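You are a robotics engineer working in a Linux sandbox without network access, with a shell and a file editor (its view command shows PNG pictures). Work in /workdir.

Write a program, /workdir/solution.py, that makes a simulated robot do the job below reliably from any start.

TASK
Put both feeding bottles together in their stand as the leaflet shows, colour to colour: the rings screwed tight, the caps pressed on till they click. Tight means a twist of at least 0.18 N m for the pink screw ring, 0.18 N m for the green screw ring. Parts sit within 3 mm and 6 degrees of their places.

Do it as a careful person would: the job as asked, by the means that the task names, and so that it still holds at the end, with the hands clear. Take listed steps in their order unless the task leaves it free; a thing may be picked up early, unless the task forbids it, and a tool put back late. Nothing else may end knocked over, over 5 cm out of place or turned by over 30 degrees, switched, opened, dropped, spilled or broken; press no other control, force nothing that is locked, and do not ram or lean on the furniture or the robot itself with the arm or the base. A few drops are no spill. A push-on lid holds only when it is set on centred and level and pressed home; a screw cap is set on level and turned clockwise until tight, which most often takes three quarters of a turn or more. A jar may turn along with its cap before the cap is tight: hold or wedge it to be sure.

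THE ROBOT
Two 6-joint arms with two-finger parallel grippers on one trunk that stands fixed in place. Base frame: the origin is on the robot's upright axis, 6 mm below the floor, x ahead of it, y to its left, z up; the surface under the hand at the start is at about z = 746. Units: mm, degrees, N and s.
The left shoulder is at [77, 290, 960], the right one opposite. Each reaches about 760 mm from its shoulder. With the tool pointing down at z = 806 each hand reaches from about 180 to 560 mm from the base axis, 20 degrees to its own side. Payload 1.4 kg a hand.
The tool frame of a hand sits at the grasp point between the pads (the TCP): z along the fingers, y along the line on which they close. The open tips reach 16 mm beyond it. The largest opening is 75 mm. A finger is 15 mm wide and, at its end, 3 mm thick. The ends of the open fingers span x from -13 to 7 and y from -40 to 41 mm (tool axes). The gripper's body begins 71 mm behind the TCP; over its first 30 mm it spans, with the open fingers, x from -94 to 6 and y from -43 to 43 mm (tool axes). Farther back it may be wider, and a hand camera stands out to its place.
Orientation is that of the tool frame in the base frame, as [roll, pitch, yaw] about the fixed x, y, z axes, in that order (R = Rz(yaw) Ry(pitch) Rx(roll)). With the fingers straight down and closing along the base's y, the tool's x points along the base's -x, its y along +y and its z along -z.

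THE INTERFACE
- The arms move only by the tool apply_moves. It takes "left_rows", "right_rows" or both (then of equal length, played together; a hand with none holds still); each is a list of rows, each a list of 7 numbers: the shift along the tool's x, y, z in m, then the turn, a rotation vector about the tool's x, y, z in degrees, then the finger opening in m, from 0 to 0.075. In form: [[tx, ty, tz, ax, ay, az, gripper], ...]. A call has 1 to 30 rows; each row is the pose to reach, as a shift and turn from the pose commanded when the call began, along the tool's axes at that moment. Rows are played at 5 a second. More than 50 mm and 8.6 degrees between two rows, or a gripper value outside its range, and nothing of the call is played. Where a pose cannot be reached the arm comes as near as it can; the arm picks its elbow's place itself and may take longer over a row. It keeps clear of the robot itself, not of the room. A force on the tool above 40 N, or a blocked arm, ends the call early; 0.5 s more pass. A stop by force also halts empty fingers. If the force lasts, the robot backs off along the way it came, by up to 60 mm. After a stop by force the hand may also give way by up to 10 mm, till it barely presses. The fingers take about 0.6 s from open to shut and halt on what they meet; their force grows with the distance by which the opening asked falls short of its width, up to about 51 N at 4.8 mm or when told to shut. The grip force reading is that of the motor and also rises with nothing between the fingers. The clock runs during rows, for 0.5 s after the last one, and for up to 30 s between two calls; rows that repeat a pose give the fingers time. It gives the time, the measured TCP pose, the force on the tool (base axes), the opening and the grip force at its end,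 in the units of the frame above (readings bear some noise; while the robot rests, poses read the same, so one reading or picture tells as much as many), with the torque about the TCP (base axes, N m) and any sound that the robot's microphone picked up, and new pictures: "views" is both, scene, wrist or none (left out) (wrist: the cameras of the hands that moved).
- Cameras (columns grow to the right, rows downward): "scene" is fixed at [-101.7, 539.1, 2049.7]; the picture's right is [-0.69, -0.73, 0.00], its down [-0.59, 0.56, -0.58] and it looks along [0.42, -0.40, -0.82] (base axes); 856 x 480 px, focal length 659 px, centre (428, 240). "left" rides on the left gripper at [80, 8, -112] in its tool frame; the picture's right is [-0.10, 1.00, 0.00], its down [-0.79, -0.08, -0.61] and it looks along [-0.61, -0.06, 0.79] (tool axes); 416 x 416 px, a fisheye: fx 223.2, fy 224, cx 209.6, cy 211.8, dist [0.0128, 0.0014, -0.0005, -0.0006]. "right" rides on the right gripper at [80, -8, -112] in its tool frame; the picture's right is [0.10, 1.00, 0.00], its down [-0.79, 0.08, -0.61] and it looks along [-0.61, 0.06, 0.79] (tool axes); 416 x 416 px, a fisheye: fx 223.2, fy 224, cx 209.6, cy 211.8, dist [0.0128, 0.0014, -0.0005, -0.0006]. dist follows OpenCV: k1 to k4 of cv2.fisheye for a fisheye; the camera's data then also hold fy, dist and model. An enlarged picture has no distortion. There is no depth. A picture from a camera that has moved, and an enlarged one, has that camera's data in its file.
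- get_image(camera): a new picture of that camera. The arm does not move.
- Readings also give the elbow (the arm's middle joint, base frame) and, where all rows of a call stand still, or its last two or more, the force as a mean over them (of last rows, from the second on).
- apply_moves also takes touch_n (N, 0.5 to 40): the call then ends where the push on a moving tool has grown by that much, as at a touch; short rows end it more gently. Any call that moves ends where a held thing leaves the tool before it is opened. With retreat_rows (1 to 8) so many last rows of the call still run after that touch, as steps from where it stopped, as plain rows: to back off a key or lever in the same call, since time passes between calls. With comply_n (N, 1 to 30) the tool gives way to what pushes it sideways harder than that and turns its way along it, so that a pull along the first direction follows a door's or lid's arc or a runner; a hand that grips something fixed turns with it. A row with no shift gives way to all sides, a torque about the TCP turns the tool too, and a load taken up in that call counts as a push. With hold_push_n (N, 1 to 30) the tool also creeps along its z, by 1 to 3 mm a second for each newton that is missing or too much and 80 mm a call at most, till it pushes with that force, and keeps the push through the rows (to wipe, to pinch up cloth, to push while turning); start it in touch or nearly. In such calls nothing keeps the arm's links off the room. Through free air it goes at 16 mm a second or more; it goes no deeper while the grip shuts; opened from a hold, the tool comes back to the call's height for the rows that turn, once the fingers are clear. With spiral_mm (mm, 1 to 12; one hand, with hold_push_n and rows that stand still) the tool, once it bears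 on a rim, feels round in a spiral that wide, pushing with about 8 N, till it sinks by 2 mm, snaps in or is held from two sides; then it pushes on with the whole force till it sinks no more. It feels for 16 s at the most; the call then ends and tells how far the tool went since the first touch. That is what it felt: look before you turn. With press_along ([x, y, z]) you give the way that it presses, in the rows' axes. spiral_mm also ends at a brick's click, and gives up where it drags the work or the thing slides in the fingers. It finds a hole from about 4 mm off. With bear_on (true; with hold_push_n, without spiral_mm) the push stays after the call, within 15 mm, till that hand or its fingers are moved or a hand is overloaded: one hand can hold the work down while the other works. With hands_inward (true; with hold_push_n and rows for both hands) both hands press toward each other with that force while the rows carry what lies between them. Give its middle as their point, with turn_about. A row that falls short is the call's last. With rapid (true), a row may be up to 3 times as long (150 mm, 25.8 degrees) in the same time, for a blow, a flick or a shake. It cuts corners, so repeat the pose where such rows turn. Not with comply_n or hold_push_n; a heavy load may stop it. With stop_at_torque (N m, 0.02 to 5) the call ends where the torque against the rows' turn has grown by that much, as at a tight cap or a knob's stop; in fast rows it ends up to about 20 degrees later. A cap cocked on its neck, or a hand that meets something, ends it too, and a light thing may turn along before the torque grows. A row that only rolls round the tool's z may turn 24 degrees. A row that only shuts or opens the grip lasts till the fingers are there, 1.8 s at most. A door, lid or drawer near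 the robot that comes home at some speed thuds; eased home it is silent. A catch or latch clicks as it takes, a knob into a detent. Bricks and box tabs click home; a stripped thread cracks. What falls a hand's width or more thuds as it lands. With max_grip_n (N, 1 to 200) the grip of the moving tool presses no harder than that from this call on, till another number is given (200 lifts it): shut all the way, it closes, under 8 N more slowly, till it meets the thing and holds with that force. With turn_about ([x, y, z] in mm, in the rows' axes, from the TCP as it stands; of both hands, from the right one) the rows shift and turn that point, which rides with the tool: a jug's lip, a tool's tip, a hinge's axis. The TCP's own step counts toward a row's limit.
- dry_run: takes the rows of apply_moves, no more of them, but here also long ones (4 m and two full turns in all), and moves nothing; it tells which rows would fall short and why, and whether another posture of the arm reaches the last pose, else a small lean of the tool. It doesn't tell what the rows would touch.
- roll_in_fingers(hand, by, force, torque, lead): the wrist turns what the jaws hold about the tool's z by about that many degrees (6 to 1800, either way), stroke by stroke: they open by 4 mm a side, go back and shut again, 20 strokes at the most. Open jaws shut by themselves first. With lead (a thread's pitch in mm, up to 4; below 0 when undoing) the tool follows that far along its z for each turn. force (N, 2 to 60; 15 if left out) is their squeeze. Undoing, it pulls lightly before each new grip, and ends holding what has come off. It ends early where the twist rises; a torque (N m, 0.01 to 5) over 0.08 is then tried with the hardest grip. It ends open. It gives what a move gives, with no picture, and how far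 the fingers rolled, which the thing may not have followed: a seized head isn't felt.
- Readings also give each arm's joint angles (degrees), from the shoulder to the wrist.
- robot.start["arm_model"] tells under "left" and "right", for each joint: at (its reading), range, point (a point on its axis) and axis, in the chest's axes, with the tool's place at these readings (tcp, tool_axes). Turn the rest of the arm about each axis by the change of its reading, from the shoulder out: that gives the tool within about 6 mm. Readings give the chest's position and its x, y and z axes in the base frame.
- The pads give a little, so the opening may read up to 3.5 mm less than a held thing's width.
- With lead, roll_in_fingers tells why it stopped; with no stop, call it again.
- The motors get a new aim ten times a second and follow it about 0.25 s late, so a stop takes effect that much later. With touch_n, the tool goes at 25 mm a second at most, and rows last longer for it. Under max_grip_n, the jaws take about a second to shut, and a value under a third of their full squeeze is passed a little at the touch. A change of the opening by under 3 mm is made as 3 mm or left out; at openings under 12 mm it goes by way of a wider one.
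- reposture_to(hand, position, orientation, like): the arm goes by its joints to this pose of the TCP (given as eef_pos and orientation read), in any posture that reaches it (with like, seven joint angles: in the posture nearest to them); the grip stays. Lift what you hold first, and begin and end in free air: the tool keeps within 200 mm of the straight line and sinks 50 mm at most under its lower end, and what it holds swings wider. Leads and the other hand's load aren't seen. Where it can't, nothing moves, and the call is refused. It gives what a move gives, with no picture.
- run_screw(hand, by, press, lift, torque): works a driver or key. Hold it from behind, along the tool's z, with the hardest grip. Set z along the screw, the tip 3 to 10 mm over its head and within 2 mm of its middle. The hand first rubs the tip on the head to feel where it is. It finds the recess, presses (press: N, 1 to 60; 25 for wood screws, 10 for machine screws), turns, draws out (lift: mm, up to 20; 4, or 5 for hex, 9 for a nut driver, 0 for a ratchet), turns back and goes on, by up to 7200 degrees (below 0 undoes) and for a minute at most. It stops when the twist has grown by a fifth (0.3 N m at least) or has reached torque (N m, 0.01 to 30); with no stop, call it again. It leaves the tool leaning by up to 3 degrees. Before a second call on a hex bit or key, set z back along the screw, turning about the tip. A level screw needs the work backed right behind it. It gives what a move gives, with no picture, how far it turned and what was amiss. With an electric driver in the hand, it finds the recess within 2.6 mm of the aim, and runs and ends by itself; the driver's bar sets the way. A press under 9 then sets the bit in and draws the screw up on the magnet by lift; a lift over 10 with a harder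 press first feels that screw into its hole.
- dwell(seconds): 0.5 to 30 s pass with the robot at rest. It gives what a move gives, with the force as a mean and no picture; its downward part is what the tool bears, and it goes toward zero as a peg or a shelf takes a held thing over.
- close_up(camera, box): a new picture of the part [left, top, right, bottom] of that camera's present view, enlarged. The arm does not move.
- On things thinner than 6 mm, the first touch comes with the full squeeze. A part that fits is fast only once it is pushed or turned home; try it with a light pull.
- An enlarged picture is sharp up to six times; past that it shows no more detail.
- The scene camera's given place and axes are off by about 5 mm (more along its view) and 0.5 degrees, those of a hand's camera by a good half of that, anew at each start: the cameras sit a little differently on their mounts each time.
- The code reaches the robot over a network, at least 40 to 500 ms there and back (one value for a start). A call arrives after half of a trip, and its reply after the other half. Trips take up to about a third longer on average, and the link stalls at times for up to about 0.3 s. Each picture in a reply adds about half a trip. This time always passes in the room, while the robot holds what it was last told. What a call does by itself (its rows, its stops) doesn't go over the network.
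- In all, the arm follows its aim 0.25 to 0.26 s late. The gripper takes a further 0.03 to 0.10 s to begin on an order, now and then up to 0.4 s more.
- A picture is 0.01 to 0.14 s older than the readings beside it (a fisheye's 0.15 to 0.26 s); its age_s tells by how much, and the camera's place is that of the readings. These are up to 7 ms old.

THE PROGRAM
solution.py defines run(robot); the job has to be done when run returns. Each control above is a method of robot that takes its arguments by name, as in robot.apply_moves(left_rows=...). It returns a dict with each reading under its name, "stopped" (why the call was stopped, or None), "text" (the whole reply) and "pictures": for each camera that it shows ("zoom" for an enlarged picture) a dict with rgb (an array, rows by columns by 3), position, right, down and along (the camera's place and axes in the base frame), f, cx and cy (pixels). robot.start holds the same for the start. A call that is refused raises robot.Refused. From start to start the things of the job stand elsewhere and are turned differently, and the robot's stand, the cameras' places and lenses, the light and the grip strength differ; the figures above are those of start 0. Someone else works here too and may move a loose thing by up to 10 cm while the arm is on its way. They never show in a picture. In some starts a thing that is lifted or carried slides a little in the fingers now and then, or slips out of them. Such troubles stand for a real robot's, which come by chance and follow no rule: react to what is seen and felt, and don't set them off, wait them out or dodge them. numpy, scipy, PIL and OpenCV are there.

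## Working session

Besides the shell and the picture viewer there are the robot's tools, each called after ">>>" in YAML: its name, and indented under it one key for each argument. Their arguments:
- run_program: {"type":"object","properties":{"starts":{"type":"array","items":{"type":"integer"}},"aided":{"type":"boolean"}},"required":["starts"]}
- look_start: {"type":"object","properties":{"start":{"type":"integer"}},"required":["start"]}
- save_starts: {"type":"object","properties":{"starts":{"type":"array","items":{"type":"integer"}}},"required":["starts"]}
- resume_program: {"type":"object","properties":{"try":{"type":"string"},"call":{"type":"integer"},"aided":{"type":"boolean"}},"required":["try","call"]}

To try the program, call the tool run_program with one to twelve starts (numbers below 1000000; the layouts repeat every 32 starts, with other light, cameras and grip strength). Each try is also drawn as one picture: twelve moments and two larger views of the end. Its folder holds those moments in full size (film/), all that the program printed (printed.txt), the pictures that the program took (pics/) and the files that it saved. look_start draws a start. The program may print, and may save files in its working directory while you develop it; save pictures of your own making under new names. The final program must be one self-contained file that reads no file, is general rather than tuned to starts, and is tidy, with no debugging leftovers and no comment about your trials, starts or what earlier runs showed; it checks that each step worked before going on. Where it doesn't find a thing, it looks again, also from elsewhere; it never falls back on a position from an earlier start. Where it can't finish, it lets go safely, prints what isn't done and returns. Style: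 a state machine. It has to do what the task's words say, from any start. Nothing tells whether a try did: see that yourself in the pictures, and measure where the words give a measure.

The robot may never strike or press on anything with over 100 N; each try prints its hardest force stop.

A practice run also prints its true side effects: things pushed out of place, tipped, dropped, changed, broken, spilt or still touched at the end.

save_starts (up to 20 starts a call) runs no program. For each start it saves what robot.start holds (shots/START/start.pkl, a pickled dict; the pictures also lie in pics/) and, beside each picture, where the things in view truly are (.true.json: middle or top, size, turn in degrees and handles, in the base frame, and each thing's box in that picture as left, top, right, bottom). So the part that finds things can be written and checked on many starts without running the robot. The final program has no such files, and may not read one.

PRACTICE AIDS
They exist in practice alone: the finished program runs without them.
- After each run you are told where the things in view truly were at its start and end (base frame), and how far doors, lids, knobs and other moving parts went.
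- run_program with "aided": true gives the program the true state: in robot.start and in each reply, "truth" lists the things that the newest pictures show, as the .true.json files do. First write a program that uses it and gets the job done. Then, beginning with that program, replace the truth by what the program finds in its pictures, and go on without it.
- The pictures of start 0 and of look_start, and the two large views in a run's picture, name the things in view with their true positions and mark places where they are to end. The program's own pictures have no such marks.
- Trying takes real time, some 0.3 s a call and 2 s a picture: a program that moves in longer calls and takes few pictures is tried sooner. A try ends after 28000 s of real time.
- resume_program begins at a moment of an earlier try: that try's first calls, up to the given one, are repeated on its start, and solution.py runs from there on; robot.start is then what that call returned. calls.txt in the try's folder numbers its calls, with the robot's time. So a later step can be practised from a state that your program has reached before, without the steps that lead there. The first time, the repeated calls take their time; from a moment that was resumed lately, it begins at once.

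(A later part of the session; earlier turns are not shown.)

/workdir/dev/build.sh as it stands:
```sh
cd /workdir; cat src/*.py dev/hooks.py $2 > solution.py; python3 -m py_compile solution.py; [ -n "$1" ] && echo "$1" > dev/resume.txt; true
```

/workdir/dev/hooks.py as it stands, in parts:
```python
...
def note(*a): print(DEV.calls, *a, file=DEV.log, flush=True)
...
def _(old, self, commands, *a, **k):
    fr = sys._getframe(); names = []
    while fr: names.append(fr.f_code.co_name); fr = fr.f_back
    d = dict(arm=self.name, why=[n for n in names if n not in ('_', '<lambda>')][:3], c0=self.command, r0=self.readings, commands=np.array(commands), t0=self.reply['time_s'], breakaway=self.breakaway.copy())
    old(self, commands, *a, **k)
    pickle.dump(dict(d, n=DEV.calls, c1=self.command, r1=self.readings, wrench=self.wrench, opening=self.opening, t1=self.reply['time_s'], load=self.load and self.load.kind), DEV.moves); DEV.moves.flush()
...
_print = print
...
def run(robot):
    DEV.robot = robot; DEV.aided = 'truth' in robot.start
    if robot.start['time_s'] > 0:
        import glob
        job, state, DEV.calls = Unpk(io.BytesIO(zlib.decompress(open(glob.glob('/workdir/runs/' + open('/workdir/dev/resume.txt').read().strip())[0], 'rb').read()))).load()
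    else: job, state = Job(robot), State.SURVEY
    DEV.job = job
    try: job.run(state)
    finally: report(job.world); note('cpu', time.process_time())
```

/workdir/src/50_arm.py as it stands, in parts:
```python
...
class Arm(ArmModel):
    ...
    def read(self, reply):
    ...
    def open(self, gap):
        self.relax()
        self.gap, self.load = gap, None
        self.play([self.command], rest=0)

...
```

```bash
cd /workdir && python3 - <<'E'
s=open('dev/hooks.py').read()
s=s.replace("breakaway=self.breakaway.copy()","stiction=np.copy(self.stiction)")
s=s.replace("""    try: job.run(state)
    finally:""","""    try: job.run(state)
    except Exception as e:
        import traceback; note(traceback.format_exc()); _print('CRASH', repr(e)[:200])
    finally:""")
open('dev/hooks.py','w').write(s)
E
bash dev/build.sh; cat src/90_job.py
```

```text
# ---------------------------------------------------------------- the job, as a state machine

class State(Enum):
    SURVEY = auto()
    CHOOSE = auto()
    SEARCH = auto()
    PICK = auto()
    LIFT = auto()
    CARRY = auto()
    SET_DOWN = auto()
    ALIGN = auto()
    LOWER = auto()
    SCREW = auto()
    CLAMP = auto()
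    TIGHTEN = auto()
    PRESS = auto()
    RELEASE = auto()
    CHECK = auto()
    RECOVER = auto()
    FINISH = auto()
    DONE = auto()


class Job:
    """Each state has a method of its name, which does a step, checks it and returns the next state."""
    # Tool poses from a shoulder: bearing to its own side, distance, height, tilt outward, lean and roll.
    PARKED = (45, 270, 50, 10, 0, 0)
    LOOKOUTS = ((-20, 330, 100, 32, 0, 0), (-45, 270, 50, 8, 0, 0), (-50, 400, 60, 25, 10, -55), (15, 330, 60, 25, -10, 50))
    MOST_STATES, MOST_SETBACKS, MOST_SEARCHES, MOST_TRIES_A_HOLD = 1500, 12, 12, 3
    TIGHT = 0.3           # N m, with a margin over what is asked
    SCREW_PUSH = 10       # N; it also keeps the bottle from turning in its hole
    THREAD_TURN = 640     # degrees after which a ring should be down
    # The camera judges distance least well, so a part that strikes its support is tried nearer and farther (mm).
    PROBES = (0, 1.3, -1.3, 2.6, -2.6)
    PRESS_PUSHES = (6, 12, 17, 21, 25, 29, 33)

    def __init__(self, robot):
        self.body = Body(robot)
        self.world = World(self.body.arms)
        self.eyes = Eyes(self.body, self.world)
        self.planner = Planner(self.world)
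        self.move = self.spin = self.released = self.failed = None
        self.fewest_open = len(self.world.open_steps())
        self.setbacks = self.searches = self.tries = self.probe = 0

    def run(self, state=State.SURVEY):
        for count in itertools.count():
            if state is State.DONE:
                return
            if count > self.MOST_STATES or self.setbacks > self.MOST_SETBACKS:
                state = State.FINISH
            state = self.step(state)

    def step(self, state):
        try:
            return getattr(self, state.name.lower())()
        except Trouble as trouble:
            print(f"{state.name.lower()}: {trouble}")
            self.setbacks += 1
            self.tries += 1
            if state is not State.RECOVER:
                self.failed = state
            return State.RECOVER

    @staticmethod
    def posture(arm, bearing, distance, height, tilt, lean, roll):
        return joint_angles(spin(Z, bearing * arm.side) @ shift((distance, 0, height)) @ spin(Y, 180 - tilt)
                            @ spin(X, lean * arm.side) @ spin(Z, roll * arm.side))

    def go(self, arm, angles):
        if norm(angles - arm.angles) > 4:
            arm.travel(self.planner.route(arm, angles))

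    def park(self, arm):
        self.go(arm, self.posture(arm, *self.PARKED))

    def goal(self):
        """Where the load is to come to rest."""
        move = self.move
        return (move.arm.load.seat_on(move.support) if move.support else move.rest) @ self.spin

    def tool_over_goal(self, height):
        tool = raised(self.goal(), height) @ inverse(self.move.arm.hold)
        toward_camera = unit((apply(tool, CAMERA_BALLS[0, :3]) - self.goal()[:3, 3]) * [1, 1, 0])
        return shift(self.PROBES[self.probe] * toward_camera) @ tool

    def settle_load(self, height, **options):
        """Brings the point of the load that first meets its support over its goal."""
        arm, part = self.move.arm, self.move.arm.load.part
        arm.settle(self.tool_over_goal(height), point=apply(arm.hold, part.guide * Z), **options)

    def load_height(self):
        return (self.move.arm.load.pose - self.goal())[2, 3]

    def check_load(self, view):
        if not view.arm.holds() or not self.eyes.find_in_hand(view):
            raise Trouble(f"the {view.arm.load} is not in the hand as it should be")

    def is_down(self, ring):
        return ring.turned >= self.THREAD_TURN and ring.proud < 2.5

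    # ------------------------------------------------------------ the states

    def survey(self):
        """Looks over the table from high up with both cameras."""
        for arm in self.body.arms:
            arm.travel([self.posture(arm, *self.PARKED)])
        for arm in self.body.arms:
            for lookout in self.LOOKOUTS:
                arm.travel([self.posture(arm, *lookout)])
                self.eyes.review(arm)
            arm.travel([self.posture(arm, *self.PARKED)])
        return State.CHOOSE

    def choose(self):
        """Plans the next move for the first step of the leaflet that is not done."""
        world, planner = self.world, self.planner
        world.note_seated()
        steps = world.open_steps()
        if len(steps) < self.fewest_open:
            self.fewest_open, self.setbacks = len(steps), 0
        if not steps:
            return State.FINISH
        if any(thing.state == LOST for thing in [world.stand, *world.parts]):
            return State.SEARCH if self.searches < self.MOST_SEARCHES else State.FINISH
        planner.note_table()
        planner.daring, self.searches = self.setbacks, 0
        kind = steps[0][0]
        begun = [rider for bottle in world.bottles for rider in bottle.riders if rider.kind == kind and (kind, bottle) in steps]
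        moves = [planner.regrip(rider, kind == "ring" and not self.is_down(rider)) for rider in begun]
        if len(steps) == len(world.parts):
            moves = planner.rescue()
        moves = moves or [planner.transfer(thing, support) for thing in world.parts for support in world.places_for(thing)
                          if thing.kind == kind and thing.state == LOOSE and not thing.sits_on(support)]
        self.move = min(moves, key=lambda move: move.cost)
        if self.move.cost == np.inf:
            raise Trouble(f"no way was found to handle a {kind}")
        return State.PICK

    def search(self):
        """Looks for a lost thing from a new place: first near where it was, then anywhere."""
        world, random = self.world, self.planner.random
        thing = next(thing for thing in [world.stand, *world.parts] if thing.state == LOST)
        spot = random.uniform((250, -500), (700, 500))
        if thing.pose is not None and self.searches < self.MOST_SEARCHES / 2:
            spot = thing.middle[:2] + random.normal(0, 40 * self.searches, 2)
        self.searches += 1
        arm = min(world.arms, key=lambda arm: norm(spot - arm.shoulder[:2, 3]) + random.uniform(0, 200))
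        self.park(world.other(arm))
        self.go(arm, self.planner.lookout(arm, self.eyes.lenses[arm].mount, np.r_[spot, world.table.height]))
        self.eyes.review(arm)
        return State.CHOOSE

    def pick(self):
        """Goes over a thing, sees that it is still there, and takes hold of it."""
        arm, thing, grip = self.move.arm, self.move.thing, self.move.grip
        planned, arm.gap, self.tries = thing.pose @ grip, thing.part.opening, 0
        self.body.sounds.clear()
        self.park(self.world.other(arm))
        self.go(arm, arm.angles_for(shift(self.planner.way_up(thing)) @ planned))
        self.world.stir(thing.carrier or thing)
        self.eyes.review(arm)
        if LOST in (thing.state, (thing.carrier or thing).state) or not alike(planned, thing.pose @ grip, 12, 8):
            return State.CHOOSE
        arm.way_out = shift(self.planner.way_up(thing)) @ thing.pose @ grip
        arm.settle(arm.way_out, tolerance=4)
        arm.line(raised(thing.pose @ grip, 2))
        if not self.eyes.confirm(self.eyes.look_at(arm, thing), thing):
            thing.become(LOST)
            raise Trouble(f"the {thing} is not between the fingers")
        arm.settle(thing.pose @ grip, point=PAD)
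        arm.shut(thing.part.squeeze)
        width = 2 * thing.shape.radius_at(apply(grip, PAD)[2])
        if not min(thing.part.squashes) * width - 7 < arm.opening < width + 5:
            raise Trouble(f"the fingers shut to {arm.opening} mm on the {thing}")
        if thing.state == SEATED and not self.is_down(thing):
            arm.take(thing)
            return State.SCREW if thing.kind == "ring" else State.PRESS
        if thing.state == SEATED:
            self.move.support = self.world.stand
        arm.take(thing.carrier or thing)
        return State.LIFT

    def lift(self):
        arm = self.move.arm
        arm.way_out = shift(self.planner.way_up(arm.load)) @ arm.tool
        arm.back_out()
        if not arm.holds():
            raise Trouble(f"the {arm.load} did not come along")
        return State.CARRY if arm.load is self.move.thing else State.CLAMP

    def carry(self):
        """Takes the load over its place, and looks at both."""
        move, arm, self.probe = self.move, self.move.arm, 0
        if self.tries >= self.MOST_TRIES_A_HOLD or move.support not in self.world.places_for(arm.load):
            move.support = None
        if move.support:
            places = [arm.load.seat_on(move.support)]
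        else:
            places = self.planner.rests(arm.load) if self.tries or move.rest is None else [move.rest]
        move.rest, self.spin = self.planner.placing(arm, places, bool(move.support))
        hover = arm.load.part.hover if move.support else RISE
        planned = self.tool_over_goal(hover)
        self.go(arm, arm.angles_for(planned))
        if move.support:
            self.world.stir(move.support)
        self.check_load(self.eyes.review(arm))
        if (move.support and move.support not in self.world.places_for(arm.load)) or not alike(planned, self.tool_over_goal(hover), 15, 10):
            raise Trouble(f"the {arm.load} or its place has shifted")
        arm.way_out = self.tool_over_goal(hover)
        self.settle_load(hover, tolerance=3)
        return State.ALIGN if move.support else State.SET_DOWN

    def set_down(self):
        """Lowers the load onto the table."""
        self.move.arm.line(self.tool_over_goal(6))
        self.move.arm.settle(self.tool_over_goal(0), tolerance=1.2)
        return State.RELEASE

    def align(self):
        """Lines the load up by eye just over its support."""
        arm, support, part = self.move.arm, self.move.support, self.move.arm.load.part
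        arm.line(self.tool_over_goal(part.entry + 11))
        for _ in range(3):
            view, before = self.eyes.look_at(arm, arm.load, support), arm.tool
            self.eyes.confirm(view, support)
            self.check_load(view)
            self.settle_load(part.entry + 4, tolerance=0.8)
            if alike(before, arm.tool, 14, 4):
                break
        return State.LOWER

    def lower(self):
        """Lowers the load into its place: gently at first, to feel whether it enters."""
        arm, part = self.move.arm, self.move.arm.load.part
        entered = max(part.entry - 7, part.release)
        self.settle_load(entered, tolerance=1.3, tries=3)
        if self.load_height() < entered + 3.7:
            if part.bears:
                arm.line(self.tool_over_goal(part.release - 2), pace=5)
            else:
                self.settle_load(part.release, tolerance=1.3, tries=3)
            if self.load_height() < max(entered - 1, part.release + 4):
                return {"ring": State.SCREW, "cap": State.PRESS}.get(arm.load.kind, State.RELEASE)
        if self.probe + 1 == len(self.PROBES):
            raise Trouble(f"the {arm.load} does not go down into its place")
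        self.probe += 1
        return State.ALIGN

    def screw(self):
        """Turns a ring by one stroke while pushing its bottle into the stand."""
        arm, ring = self.move.arm, self.move.thing
        step, before = 4, arm.tool
        path = self.planner.stroke(arm, pose(self.move.support.pose[:3, :3], ring.pose[:3, 3]), step)
        arm.follow([path[0], path[0], *path], push=self.SCREW_PUSH * (1.6 if ring.turned > self.THREAD_TURN else 1), rest=2)
        ring.turned += -heading((arm.tool @ inverse(before))[:3, 0]) % 360
        return State.RELEASE

    def clamp(self):
        """Holds the bottle out by its ring, and takes its foot with the other hand."""
        arm, bottle = self.move.arm, self.move.arm.load
        holder = self.world.other(arm)
        frame, grip = self.planner.meeting(arm)
        self.go(arm, arm.angles_for(frame @ inverse(arm.hold)))
        self.check_load(self.eyes.look_at(arm, bottle))
        holder.gap = WIDE_OPEN
        self.go(holder, holder.angles_for(bottle.pose @ grip @ shift(-RISE * Z)))
        holder.way_out = holder.tool
        view = self.eyes.look_at(holder, bottle)
        fit = self.eyes.fit(view, bottle, bottle.pose, doubt_of(4, 4, 4, 2, 2, 2))
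        target = (fit.pose if fit.good else bottle.pose) @ grip
        holder.settle(target @ shift(-RISE * Z), tolerance=3)
        holder.line(target)
        holder.settle(target, tolerance=1.5)
        holder.shut(40)
        if not 44 < holder.opening < 56:
            raise Trouble(f"the foot of the {bottle} is not in the hand")
        return State.TIGHTEN

    def tighten(self):
        """Turns the ring in small steps till the hand on the bottle feels the twist."""
        arm, ring, bottle = self.move.arm, self.move.thing, self.move.arm.load
        holder, frame = self.world.other(arm), bottle.pose
        holder.relax()

        def twist():
            force, torque = holder.wrench[:3], holder.wrench[3:]
            return -frame[:3, 2] @ (torque + np.cross(holder.tool[:3, 3] - frame[:3, 3], force) / 1000)

        idle = twist()
        for angles in self.planner.stroke(arm, frame, 3)[1:]:
            arm.follow([angles], rest=0)
            if twist() - max(idle, 0) > self.TIGHT:
                ring.fast = True
                break
        else:
            ring.turned = self.THREAD_TURN - 200
        arm.relax()
        holder.open(WIDE_OPEN)
        holder.back_out()
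        self.park(holder)
        return State.CARRY

    def press(self):
        """Pushes a cap harder and harder till it clicks."""
        arm, cap = self.move.arm, self.move.thing
        arm.shut(40)
        height = arm.tool[2, 3]
        for push in self.PRESS_PUSHES:
            arm.follow([arm.angles], push)
            cap.fast = any("snap" in sound for sound in self.body.sounds)
            if cap.fast:
                return State.RELEASE
            if height - arm.tool[2, 3] > 8 + 0.8 * push:
                break
        raise Trouble(f"the {cap} did not click")

    def release(self):
        arm, self.released = self.move.arm, self.move.arm.load
        self.released.become(LOST)
        arm.open(self.move.thing.part.opening)
        arm.way_out = raised(arm.tool, CLEAR)
        arm.back_out()
        return State.CHECK

    def check(self):
        """Looks how the thing that was let go has come to rest."""
        arm, support, thing = self.move.arm, self.move.support, self.released
        if support:
            self.world.stir(support)
            thing.become(LOOSE)
            view = self.eyes.look_at(arm, thing, support)
            self.eyes.confirm(view, support)
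            if not self.eyes.find_at(view, thing, thing.seat_on(support)) or not thing.sits_on(support):
                thing.become(LOST)
                raise Trouble(f"the {thing} does not sit in its place")
        else:
            self.eyes.review(arm)
        return State.CHOOSE

    def recover(self):
        """Frees the hands after trouble. What is still held and free to be carried is put in its place anew."""
        carrying = self.failed in (State.LIFT, State.CARRY, State.SET_DOWN, State.ALIGN, State.LOWER, State.CLAMP, State.TIGHTEN)
        for arm in sorted(self.body.arms, key=lambda arm: bool(arm.load)):
            arm.get_in_step()
            if arm.load and not (carrying and arm.holds()):
                self.move.support = None if carrying else self.move.support
                return State.RELEASE
            if not arm.load and not arm.gap:
                arm.open(WIDE_OPEN)
            arm.back_out()
            if self.world.other(arm).load:
                self.park(arm)
        return State.CARRY if any(arm.load for arm in self.body.arms) else State.CHOOSE

    def finish(self):
        """Lets go of what is still held, takes the hands away and tells what is left undone."""
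        for arm in sorted(self.body.arms, key=lambda arm: bool(arm.load)):
            with suppress(Trouble):
                arm.get_in_step()
                if arm.load:
                    self.move.support = None
                    self.move.rest, self.spin = self.planner.placing(arm, self.planner.rests(arm.load), False)
                    self.go(arm, arm.angles_for(self.tool_over_goal(RISE)))
                    self.set_down()
            with suppress(Trouble):
                arm.open(WIDE_OPEN)
                arm.back_out()
                self.park(arm)
        undone = [f"the {kind} step of the {bottle}" for kind, bottle in self.world.open_steps()]
        print("Not done: " + ", ".join(undone) if undone else "Both bottles are put together in their stand.")
        return State.DONE


def run(robot):
    Job(robot).run()
```

```bash
cd /workdir && cat src/50_arm.py src/55_parts.py
```

```text
# ---------------------------------------------------------------- moving an arm

class Trouble(Exception):
    """A step did not work as planned."""


class Arm(ArmModel):
    """Moves a soft arm with friction: each joint is commanded ahead of where it is to be."""
    # How far each joint trails its command (degrees): by dry friction, and by friction and droop for each N m of weight.
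    DRY_FRICTION = np.array([0.43, 0.37, 0.6, 1.17, 0.98, 0.82])
    LOAD_FRICTION = np.array([0, 0.128, 0.066, 0.15, 0.6, 0])
    DROOP = np.array([0, 0.026, 0.04, 0.2, 0.2, 0])
    STIFFNESS = np.radians([80, 80, 80, 10, 10, 10])
    SWEEP = np.array([7.0, 7.0, 6.0, 4.5, 4.0, 3.5])
    ERROR_WEIGHTS = np.array([1, 1, 0.45, 0.5, 0.5, 0.3])
    STICTION = np.array([[0.08, 0.35, 0.1, 0.3, 0.08, 0.05], [0.07, 0.05, -0.15, 0, 0.1, 0.05]])

    def __init__(self, name, body):
        super().__init__(name)
        self.body = body
        self.stiction = self.STICTION.copy()
        self.read(body.robot.start)
        self.command, self.gap, self.in_step = self.readings, WIDE_OPEN, True
        self.width, self.way_out = 0.0, None

    def read(self, reply):
        joints = reply[f"{self.name}_joint angles"]
        readings = np.array([-self.side * joints[0], joints[1], joints[3] - 90, joints[4] - 90,
                             self.side * (joints[5] - 90), self.side * joints[6]])
        rotation = Rotation.from_euler("xyz", reply[f"{self.name}_orientation"], degrees=True).as_matrix()
        miss = step_between(self.shoulder @ tool_frame(readings), pose(rotation, reply[f"{self.name}_eef_pos"]))
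        slopes = jacobian(readings)
        readings = readings + np.linalg.solve(slopes.T @ slopes + 2 * np.eye(6), slopes.T @ miss)
        self.ways = np.clip(self.ways + (readings - self.readings) / 0.12, -1, 1)
        self.readings, self.torques, self.reply = readings, weight_torques(readings), reply
        self.opening = reply[f"{self.name}_grip_width"]
        self.wrench = np.r_[reply[f"{self.name}_wrist_force"], reply[f"{self.name}_torque"]]
        self.nudge(0)

    def play(self, commands, rest=1, **options):
        """Plays joint commands as rows, in as many calls as it takes."""
        steps = []
        for start, end in itertools.pairwise([self.command, *np.clip(commands, LOWEST, HIGHEST)]):
            step = step_between(tool_frame(start), tool_frame(end))
            steps.extend(np.linspace(start, end, int(max(norm(step[:3]) / 45, norm(step[3:]) / 8)) + 2)[1:])
        steps += steps[-1:] * rest
        while steps:
            moves = inverse(tool_frame(self.command)) @ tool_frame(np.array(steps[:30]))
            rows = [np.r_[move[:3, 3] / 1000, turn_of(move), self.gap / 1000].tolist() for move in moves]
            rows = list(itertools.takewhile(lambda row: norm(row[3:6]) < 165, rows))
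            reply = self.body.call("apply_moves", **{f"{self.name}_rows": rows}, **options)
            self.command, steps = steps[len(rows) - 1], steps[len(rows):]
            if reply["stopped"]:
                for arm in self.body.arms:
                    arm.command = arm.readings
                raise Trouble(reply["stopped"])
            if "out of reach" in reply["text"]:
                self.command, self.in_step = self.readings, False
                raise Trouble(f"the {self.name} arm fell short")

    def get_in_step(self):
        """Makes the commanded pose known again after rows that fell short."""
        if not self.in_step:
            try:
                self.body.call("reposture_to", hand=self.name, position=self.reply[f"{self.name}_eef_pos"],
                               orientation=self.reply[f"{self.name}_orientation"], like=self.reply[f"{self.name}_joint angles"])
            except Trouble:
                return
            self.command, self.in_step = self.readings, True

    def lag(self, readings):
        """How far ahead each joint has to be commanded to bear its weight, and how much more to get it moving."""
        torques = weight_torques(readings)
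        return -self.DROOP * torques, self.DRY_FRICTION + self.LOAD_FRICTION * abs(torques)

    def follow(self, path, push=0.0, **options):
        """Goes through true joint angles, one set a row, while the tool pushes down with that force."""
        ways, commands = np.zeros(6), []
        for start, end in itertools.pairwise([self.readings] + [self.readings_for(angles) for angles in path]):
            ways += np.minimum(abs(end - start) / 0.1, 1) * (np.sign(end - start) - ways)
            droop, friction = self.lag(end)
            pushing = joint_torques(end + self.errors[self.OFFSETS], np.r_[-push * Z, 0, 0, 0]) / self.STIFFNESS
            commands.append(end + droop + ways * friction + pushing)
        self.play(commands, **options)

    def travel(self, waypoints, pace=30):
        """Goes by way of sets of true joint angles, gently at both ends."""
        points, self.stiction = np.array([self.angles, *waypoints]), (self.stiction + self.STICTION) / 2
        lengths = np.r_[0, np.cumsum(norm(np.diff(points, axis=0) * self.SWEEP, axis=1))]
        count = int(lengths[-1] / pace) + 3
        gone = np.cumsum(np.minimum(np.minimum(np.arange(count), np.arange(count)[::-1]) + 0.7, 3))
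        self.follow(np.array([np.interp(gone / gone[-1] * lengths[-1], lengths, joint) for joint in points.T]).T, rest=2)

    def line(self, target, pace=12):
        """Takes the tool straight to a pose, by about pace mm a row."""
        step = step_between(self.tool, target)
        count = int(max(norm(step[:3]) / pace, norm(step[3:]) / 4)) + 2
        self.follow(self.angles_for(np.array([nudged(self.tool, step * share) for share in np.linspace(0, 1, count)[1:]])), rest=2)

    def settle(self, target, tolerance=1.0, point=np.zeros(3), tries=10):
        """Jogs the joints that help most till the tool, judged at a point in its frame, is at the target."""
        goal, joints, misses = self.angles_for(target), np.arange(6), []
        for _ in range(tries):
            slopes = self.ERROR_WEIGHTS[:, None] * (lever(self.tool[:3, :3] @ point) @ jacobian(self.angles))
            error, effects = slopes @ (goal - self.angles), (slopes ** 2).sum(axis=0)
            misses.append(norm(error))
            if misses[-1] < tolerance or (len(misses) > 4 and np.ptp(misses[-4:]) < 0.1 * misses[-1]):
                return
            jogs, before, (droop, friction) = [], self.readings, self.lag(self.readings)
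            for chosen in list(itertools.product((0, 1), repeat=6))[1:]:
                used = slopes * chosen
                jog = np.linalg.solve(used.T @ used + np.diag(0.02 * effects), used.T @ error)
                jogs.append((norm(used @ jog - error) ** 2 + effects * chosen @ (0.02 * jog ** 2 + (0.05 * friction) ** 2), jog))
            jog = min(jogs, key=lambda option: option[0])[1]
            ways, rising = np.sign(jog), np.int32(jog > 0)
            calm = before + droop + jog + 0.3 * ways * friction
            peak = before + droop + jog + ways * (friction + self.stiction[rising, joints])
            self.play([calm, peak, peak, calm], rest=0)
            learnt = self.stiction[rising, joints] + 0.7 * ways * (jog - self.readings + before)
            self.stiction[rising, joints] = np.clip(learnt, -0.7 * friction, friction)
            tolerance *= 1.06

    def relax(self):
        """Stops pushing on whatever the tool touches."""
        for _ in range(3):
            droop, friction = self.lag(self.readings)
            if np.any(abs(self.command - self.readings - droop) > 0.7 * friction):
                self.play(np.linspace(self.command, self.readings + droop, 3)[1:], rest=0)

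    def shut(self, force):
        self.gap = 0.0
        self.play([self.command], max_grip_n=force)
        self.width = self.opening

    def holds(self):
        """Whether the fingers are still about as far apart as when they shut on something."""
        return self.gap == 0 and self.opening > max(0.5 * self.width, 3)

    def take(self, thing):
        """Makes a thing the load; the pads have centred it and brought its axis into their plane."""
        hold = inverse(self.tool) @ thing.pose
        axis = unit(hold[:3, 2] * [1, 0, 1])
        origin = apply(about(PAD, swing(hold[:3, 2], axis)), hold[:3, 3])
        self.load, self.hold = thing, pose(np.c_[np.cross(Y, axis), Y, axis], origin * [1, 0, 1])
        thing.become(HELD)
        self.nudge(0)

    def open(self, gap):
        self.relax()
        self.gap, self.load = gap, None
        self.play([self.command], rest=0)

    def back_out(self):
        """Goes back the way it came to something."""
        way_out, self.way_out = self.way_out, None
        if way_out is not None:
            self.line(way_out)


class Body:
    """The robot with its two arms."""

    def __init__(self, robot):
        self.robot = robot
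        self.arms = [Arm(name, self) for name in SIDES]
        self.sounds = []

    def call(self, control, **arguments):
        try:
            reply = getattr(self.robot, control)(**arguments)
        except self.robot.Refused as refusal:
            raise Trouble(f"{control} was refused: {refusal}") from refusal
        if "left_eef_pos" in reply:
            for arm in self.arms:
                arm.read(reply)
        self.sounds += [line for line in reply["text"].splitlines() if line.startswith("heard")]
        return reply


# ---------------------------------------------------------------- how the parts are handled

@dataclass
class Part:
    """How a kind of part is held and put on its support, which is the stand or a bottle (mm and N)."""
    colour: str      # None where it has the colour of its bottle
    seat: float      # height of its underside over that of its support once it is in place
    holds: tuple     # heights on its axis where the pads may take it, the best first
    opening: float   # of the fingers, before and after they hold it
    squeeze: float   # grip force
    hover: float     # height over its seat at which it is clear of its support
    entry: float     # height over its seat at which it would strike its support unless it is lined up well
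    release: float   # height over its seat to which it is lowered
    bears: bool      # whether it then bears on its support, or has still to sink into place
    leeway: tuple    # how far aside, how high and how tilted it may be seen and still count as seated
    guide: float = 0  # height on its axis of what has to enter its support
    squashes: tuple = (1,)  # shares of its width to which the fingers may narrow it


# In the order of the leaflet.
PARTS = {
    "bottle": Part(None, seat=8, holds=(86, 45), opening=75, squeeze=30,
                   hover=52, entry=29, release=0, bears=True, leeway=(12, 8, 7)),
    "tube": Part("blue", seat=28, holds=(101, 66), opening=64, squeeze=20,
                 hover=116, entry=18, release=8, bears=False, leeway=(4, 3.5, 8), guide=90),
    "teat": Part("amber", seat=132, holds=(16,), opening=58, squeeze=6,
                 hover=38, entry=9, release=4, bears=False, leeway=(3.5, 2.5, 6), squashes=(0.7, 0.78, 0.86, 0.94)),
    "ring": Part(None, seat=113.3, holds=(12.5, 16), opening=75, squeeze=30,
                 hover=74, entry=21.5, release=5.5, bears=True, leeway=(4, 9, 7)),
    "cap": Part(None, seat=130, holds=(19,), opening=75, squeeze=14,
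                hover=58, entry=7, release=3, bears=True, leeway=(3.5, 5, 6), squashes=(0.93, 0.97, 1)),
}
```

>>> run_program:
  starts: [1,3,5,6,8,9,10,12]
  aided: true

```text
start 1: the program ran to its end; ended at 1108 s after 506 calls; force stops 0; side effects: none; picture: runs/030_start1/film.png
truly, at the start (base frame, mm): beech bottle stand middle [485.0, 131.0, 766.0], turned -70.0 degrees; pink feeding bottle middle [469.0, -57.0, 811.0], turned -161.0 degrees; blue vent tube middle [588.0, 275.0, 760.0], turned 96.0 degrees; amber teat middle [297.0, -225.0, 768.0], turned 158.0 degrees; green feeding bottle middle [333.0, -70.0, 811.0], turned 133.0 degrees; blue vent tube middle [289.0, 142.0, 760.0], turned 13.0 degrees; amber teat middle [611.0, 199.0, 768.0], turned -104.0 degrees; pink screw ring middle [356.0, 311.0, 760.0], turned 42.0 degrees; pink teat cap middle [445.0, -143.0, 773.0], turned -79.0 degrees; green screw ring middle [315.0, -366.0, 760.0], turned 110.0 degrees; green teat cap middle [510.0, -356.0, 773.0], turned -33.0 degrees; white draining block middle [535.0, 349.0, 766.0], turned -89.0 degrees
truly, at the end (base frame, mm): beech bottle stand middle [485.0, 130.0, 766.0], turned -71.0 degrees; pink feeding bottle middle [467.0, 178.0, 819.0], turned -2.0 degrees; blue vent tube middle [467.0, 178.0, 840.0], turned -161.0 degrees; amber teat middle [502.0, 81.0, 908.0], turned 146.0 degrees; green feeding bottle middle [502.0, 81.0, 819.0], turned 147.0 degrees; blue vent tube middle [502.0, 82.0, 840.0], turned 57.0 degrees; amber teat middle [467.0, 178.0, 908.0], turned 81.0 degrees; pink screw ring middle [467.0, 178.0, 882.0], turned -41.0 degrees; pink teat cap middle [467.0, 178.0, 911.0], turned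 -59.0 degrees; green screw ring middle [502.0, 81.0, 882.0], turned -150.0 degrees; green teat cap middle [502.0, 81.0, 911.0], turned -40.0 degrees; white draining block middle [535.0, 349.0, 766.0], turned -89.0 degrees
506 Both bottles are put together in their stand.

start 3: the program ran to its end; ended at 632 s after 338 calls; force stops 0; side effects: none; picture: runs/030_start3/film.png
truly, at the start (base frame, mm): beech bottle stand middle [570.0, -186.0, 765.0], turned -68.0 degrees; pink feeding bottle middle [382.0, -58.0, 810.0], turned 1.0 degrees; blue vent tube middle [627.0, 83.0, 759.0], turned 75.0 degrees; amber teat middle [719.0, -236.0, 767.0], turned -134.0 degrees; green feeding bottle middle [339.0, 235.0, 810.0], turned -24.0 degrees; blue vent tube middle [462.0, 12.0, 759.0], turned 65.0 degrees; amber teat middle [416.0, 171.0, 767.0], turned -179.0 degrees; pink screw ring middle [459.0, 249.0, 759.0], turned -170.0 degrees; pink teat cap middle [382.0, -148.0, 772.0], turned -24.0 degrees; green screw ring middle [468.0, -286.0, 759.0], turned 80.0 degrees; green teat cap middle [583.0, -395.0, 772.0], turned -61.0 degrees; white draining block middle [549.0, 285.0, 765.0], turned -81.0 degrees
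truly, at the end (base frame, mm): beech bottle stand middle [570.0, -186.0, 765.0], turned -68.0 degrees; pink feeding bottle middle [551.0, -138.0, 818.0], turned 34.0 degrees; blue vent tube middle [591.0, -233.0, 839.0], turned 84.0 degrees; amber teat middle [551.0, -139.0, 907.0], turned 171.0 degrees; green feeding bottle middle [590.0, -234.0, 818.0], turned -52.0 degrees; blue vent tube middle [551.0, -139.0, 839.0], turned 115.0 degrees; amber teat middle [431.0, 20.0, 767.0], turned -174.0 degrees; pink screw ring middle [459.0, 249.0, 759.0], turned -170.0 degrees; pink teat cap middle [382.0, -148.0, 772.0], turned -24.0 degrees; green screw ring middle [468.0, -286.0, 759.0], turned 80.0 degrees; green teat cap middle [583.0, -395.0, 772.0], turned -61.0 degrees; white draining block middle [549.0, 285.0, 765.0], turned -81.0 degrees
217 carry: the amber teat or its place has shifted
247 carry: the amber teat or its place has shifted
279 carry: the amber teat or its place has shifted
302 carry: the amber teat or its place has shifted
330 carry: the amber teat or its place has shifted
338 Not done: the tube step of the green bottle, the teat step of the green bottle, the ring step of the pink bottle, the ring step of the green bottle, the cap step of the pink bottle, the cap step of the green bottle

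start 5: the program ran to its end; ended at 948 s after 472 calls; force stops 0; side effects: none; picture: runs/030_start5/film.png
truly, at the start (base frame, mm): beech bottle stand middle [343.0, 1.0, 764.0], turned 104.0 degrees; pink feeding bottle middle [531.0, -44.0, 809.0], turned 34.0 degrees; blue vent tube middle [470.0, 298.0, 758.0], turned 43.0 degrees; amber teat middle [444.0, -305.0, 766.0], turned -135.0 degrees; green feeding bottle middle [457.0, 433.0, 809.0], turned -176.0 degrees; blue vent tube middle [240.0, 556.0, 758.0], turned 80.0 degrees; amber teat middle [506.0, 87.0, 766.0], turned -15.0 degrees; pink screw ring middle [294.0, 293.0, 758.0], turned 11.0 degrees; pink teat cap middle [264.0, -186.0, 771.0], turned 27.0 degrees; green screw ring middle [563.0, -165.0, 758.0], turned 66.0 degrees; green teat cap middle [424.0, -190.0, 771.0], turned -78.0 degrees; white draining block middle [388.0, 407.0, 764.0], turned -79.0 degrees; leaflet middle [675.0, 274.0, 879.0], turned -82.0 degrees
truly, at the end (base frame, mm): beech bottle stand middle [342.0, 3.0, 764.0], turned 104.0 degrees; pink feeding bottle middle [354.0, -47.0, 817.0], turned -68.0 degrees; blue vent tube middle [328.0, 53.0, 838.0], turned -84.0 degrees; amber teat middle [353.0, -47.0, 906.0], turned 72.0 degrees; green feeding bottle middle [329.0, 53.0, 817.0], turned 22.0 degrees; blue vent tube middle [354.0, -48.0, 838.0], turned -108.0 degrees; pink screw ring middle [354.0, -47.0, 880.0], turned -89.0 degrees; pink teat cap middle [354.0, -47.0, 909.0], turned 70.0 degrees; green screw ring middle [329.0, 53.0, 880.0], turned 177.0 degrees; green teat cap middle [329.0, 53.0, 909.0], turned -92.0 degrees; white draining block middle [388.0, 407.0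, 764.0], turned -79.0 degrees
274 pick: the pink ring is not between the fingers
286 pick: the pink ring is not between the fingers
472 Both bottles are put together in their stand.

start 6: the program ran to its end; ended at 1153 s after 554 calls; force stops 0; side effects: none; picture: runs/030_start6/film.png
truly, at the start (base frame, mm): beech bottle stand middle [457.0, 45.0, 757.0], turned -84.0 degrees; pink feeding bottle middle [564.0, -69.0, 802.0], turned 176.0 degrees; blue vent tube middle [282.0, 118.0, 752.0], turned 47.0 degrees; amber teat middle [586.0, 36.0, 759.0], turned -54.0 degrees; green feeding bottle middle [596.0, 152.0, 802.0], turned 150.0 degrees; blue vent tube middle [415.0, 264.0, 752.0], turned -59.0 degrees; amber teat middle [575.0, 239.0, 759.0], turned -13.0 degrees; pink screw ring middle [388.0, 416.0, 751.0], turned -119.0 degrees; pink teat cap middle [537.0, -363.0, 764.0], turned 11.0 degrees; green screw ring middle [369.0, -72.0, 751.0], turned -121.0 degrees; green teat cap middle [528.0, -223.0, 764.0], turned 35.0 degrees; white draining block middle [505.0, 362.0, 757.0], turned -84.0 degrees
truly, at the end (base frame, mm): beech bottle stand middle [456.0, 45.0, 757.0], turned -85.0 degrees; pink feeding bottle middle [450.0, 97.0, 810.0], turned 13.0 degrees; blue vent tube middle [459.0, -6.0, 831.0], turned 172.0 degrees; amber teat middle [460.0, -7.0, 899.0], turned -87.0 degrees; green feeding bottle middle [460.0, -7.0, 810.0], turned 64.0 degrees; blue vent tube middle [450.0, 97.0, 831.0], turned -150.0 degrees; amber teat middle [450.0, 97.0, 899.0], turned 150.0 degrees; pink screw ring middle [450.0, 97.0, 873.0], turned -70.0 degrees; pink teat cap middle [450.0, 97.0, 903.0], turned 37.0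 degrees; green screw ring middle [460.0, -7.0, 873.0], turned 20.0 degrees; green teat cap middle [460.0, -7.0, 903.0], turned 34.0 degrees; white draining block middle [505.0, 362.0, 757.0], turned -84.0 degrees
554 Both bottles are put together in their stand.

start 8: the program ran to its end; ended at 1156 s after 606 calls; force stops 0; side effects: none; picture: runs/030_start8/film.png
truly, at the start (base frame, mm): beech bottle stand middle [430.0, -22.0, 760.0], turned -22.0 degrees; pink feeding bottle middle [341.0, -149.0, 805.0], turned -122.0 degrees; blue vent tube middle [411.0, 143.0, 754.0], turned 1.0 degrees; amber teat middle [664.0, -254.0, 762.0], turned -121.0 degrees; green feeding bottle middle [637.0, -68.0, 805.0], turned -178.0 degrees; blue vent tube middle [397.0, 289.0, 754.0], turned 49.0 degrees; amber teat middle [543.0, 408.0, 762.0], turned -29.0 degrees; pink screw ring middle [559.0, 92.0, 753.0], turned 98.0 degrees; pink teat cap middle [604.0, -166.0, 767.0], turned -7.0 degrees; green screw ring middle [392.0, -428.0, 753.0], turned -131.0 degrees; green teat cap middle [587.0, -420.0, 767.0], turned 104.0 degrees; white draining block middle [584.0, 283.0, 760.0], turned -93.0 degrees
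truly, at the end (base frame, mm): beech bottle stand middle [429.0, -22.0, 760.0], turned -23.0 degrees; pink feeding bottle middle [381.0, -2.0, 813.0], turned 104.0 degrees; blue vent tube middle [382.0, -2.0, 834.0], turned -42.0 degrees; green feeding bottle middle [477.0, -41.0, 813.0], turned 81.0 degrees; blue vent tube middle [478.0, -41.0, 834.0], turned -122.0 degrees; amber teat middle [382.0, -2.0, 902.0], turned 88.0 degrees; pink screw ring middle [381.0, -2.0, 875.0], turned 127.0 degrees; green screw ring middle [477.0, -41.0, 875.0], turned -5.0 degrees; green teat cap middle [477.0, -41.0, 905.0], turned 141.0 degrees
144 check: the blue tube does not sit in its place
333 lift: stopped in row 6 (left hand): the held thing left the tool; the commanded pose is now the measured one
348 clamp: stopped in row 8 (right hand): the held thing left the tool; the commanded pose is now the measured one
606 Both bottles are put together in their stand.

start 9: the program ran to its end; ended at 1165 s after 602 calls; force stops 0; side effects: none; picture: runs/030_start9/film.png
truly, at the start (base frame, mm): beech bottle stand middle [610.0, -130.0, 761.0], turned 82.0 degrees; pink feeding bottle middle [472.0, -496.0, 806.0], turned -16.0 degrees; blue vent tube middle [580.0, 383.0, 756.0], turned 53.0 degrees; amber teat middle [638.0, -285.0, 763.0], turned -1.0 degrees; green feeding bottle middle [447.0, 73.0, 806.0], turned 151.0 degrees; blue vent tube middle [525.0, 246.0, 756.0], turned -81.0 degrees; amber teat middle [590.0, 153.0, 763.0], turned -122.0 degrees; pink screw ring middle [599.0, 64.0, 755.0], turned 47.0 degrees; pink teat cap middle [433.0, -346.0, 768.0], turned 32.0 degrees; green screw ring middle [687.0, -445.0,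 755.0], turned 163.0 degrees; green teat cap middle [458.0, -266.0, 768.0], turned -101.0 degrees
truly, at the end (base frame, mm): beech bottle stand middle [609.0, -130.0, 761.0], turned 81.0 degrees; pink feeding bottle middle [601.0, -182.0, 814.0], turned -86.0 degrees; blue vent tube middle [616.0, -80.0, 835.0], turned -40.0 degrees; green feeding bottle middle [617.0, -80.0, 814.0], turned 44.0 degrees; blue vent tube middle [600.0, -182.0, 835.0], turned -6.0 degrees; amber teat middle [617.0, -80.0, 903.0], turned 126.0 degrees; pink screw ring middle [601.0, -182.0, 877.0], turned 131.0 degrees; pink teat cap middle [601.0, -182.0, 907.0], turned -6.0 degrees; green screw ring middle [617.0, -80.0, 877.0], turned -79.0 degrees; green teat cap middle [617.0, -80.0, 907.0], turned -43.0 degrees
602 Both bottles are put together in their stand.

start 10: the program ran to its end; ended at 1124 s after 620 calls; force stops 0; side effects: none; picture: runs/030_start10/film.png
truly, at the start (base frame, mm): beech bottle stand middle [553.0, -121.0, 755.0], turned 50.0 degrees; pink feeding bottle middle [477.0, -487.0, 800.0], turned -41.0 degrees; blue vent tube middle [510.0, 189.0, 749.0], turned -45.0 degrees; amber teat middle [340.0, -258.0, 757.0], turned 170.0 degrees; green feeding bottle middle [361.0, 5.0, 800.0], turned -144.0 degrees; blue vent tube middle [603.0, 92.0, 750.0], turned 125.0 degrees; amber teat middle [383.0, 202.0, 757.0], turned -42.0 degrees; pink screw ring middle [382.0, -164.0, 749.0], turned -111.0 degrees; pink teat cap middle [511.0, -367.0, 762.0], turned -13.0 degrees; green screw ring middle [367.0, -410.0, 749.0], turned -177.0 degrees; green teat cap middle [616.0, -307.0, 762.0], turned -132.0 degrees
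truly, at the end (base frame, mm): beech bottle stand middle [552.0, -121.0, 755.0], turned 50.0 degrees; pink feeding bottle middle [518.0, -161.0, 808.0], turned -121.0 degrees; blue vent tube middle [587.0, -81.0, 829.0], turned -14.0 degrees; amber teat middle [517.0, -160.0, 897.0], turned 136.0 degrees; green feeding bottle middle [587.0, -81.0, 808.0], turned 57.0 degrees; blue vent tube middle [517.0, -160.0, 829.0], turned 170.0 degrees; pink screw ring middle [518.0, -161.0, 871.0], turned -125.0 degrees; pink teat cap middle [518.0, -161.0, 901.0], turned -13.0 degrees; green screw ring middle [587.0, -81.0, 871.0], turned 28.0 degrees; green teat cap middle [587.0, -81.0, 901.0], turned -122.0 degrees
382 pick: the green ring is not between the fingers
620 Both bottles are put together in their stand.

start 12: the program ran to its end; ended at 1103 s after 518 calls; force stops 0; side effects: none; picture: runs/030_start12/film.png
truly, at the start (base frame, mm): beech bottle stand middle [476.0, -7.0, 749.0], turned -95.0 degrees; pink feeding bottle middle [496.0, -167.0, 794.0], turned -94.0 degrees; blue vent tube middle [721.0, 301.0, 743.0], turned -53.0 degrees; amber teat middle [283.0, -130.0, 751.0], turned 81.0 degrees; green feeding bottle middle [315.0, 57.0, 794.0], turned 69.0 degrees; blue vent tube middle [396.0, 287.0, 743.0], turned 41.0 degrees; amber teat middle [409.0, 186.0, 751.0], turned 64.0 degrees; pink screw ring middle [576.0, 141.0, 743.0], turned -109.0 degrees; pink teat cap middle [601.0, -177.0, 756.0], turned -81.0 degrees; green screw ring middle [629.0, -48.0, 743.0], turned 52.0 degrees; green teat cap middle [559.0, -303.0, 756.0], turned 49.0 degrees; white draining block middle [556.0, 306.0, 749.0], turned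 -92.0 degrees
truly, at the end (base frame, mm): beech bottle stand middle [476.0, -7.0, 749.0], turned -95.0 degrees; pink feeding bottle middle [480.0, 43.0, 802.0], turned 75.0 degrees; blue vent tube middle [481.0, 44.0, 823.0], turned 161.0 degrees; amber teat middle [481.0, 43.0, 891.0], turned -11.0 degrees; green feeding bottle middle [471.0, -58.0, 802.0], turned -69.0 degrees; blue vent tube middle [471.0, -58.0, 823.0], turned -25.0 degrees; amber teat middle [471.0, -58.0, 891.0], turned -73.0 degrees; pink screw ring middle [480.0, 43.0, 864.0], turned -36.0 degrees; pink teat cap middle [480.0, 43.0, 894.0], turned -46.0 degrees; green screw ring middle [471.0, -58.0, 864.0], turned 107.0 degrees; green teat cap middle [471.0, -58.0, 894.0], turned 84.0 degrees; white draining block middle [556.0, 306.0, 749.0], turned -92.0 degrees
129 check: the blue tube does not sit in its place
394 clamp: there is no free way for the left arm
518 Both bottles are put together in their stand.
```

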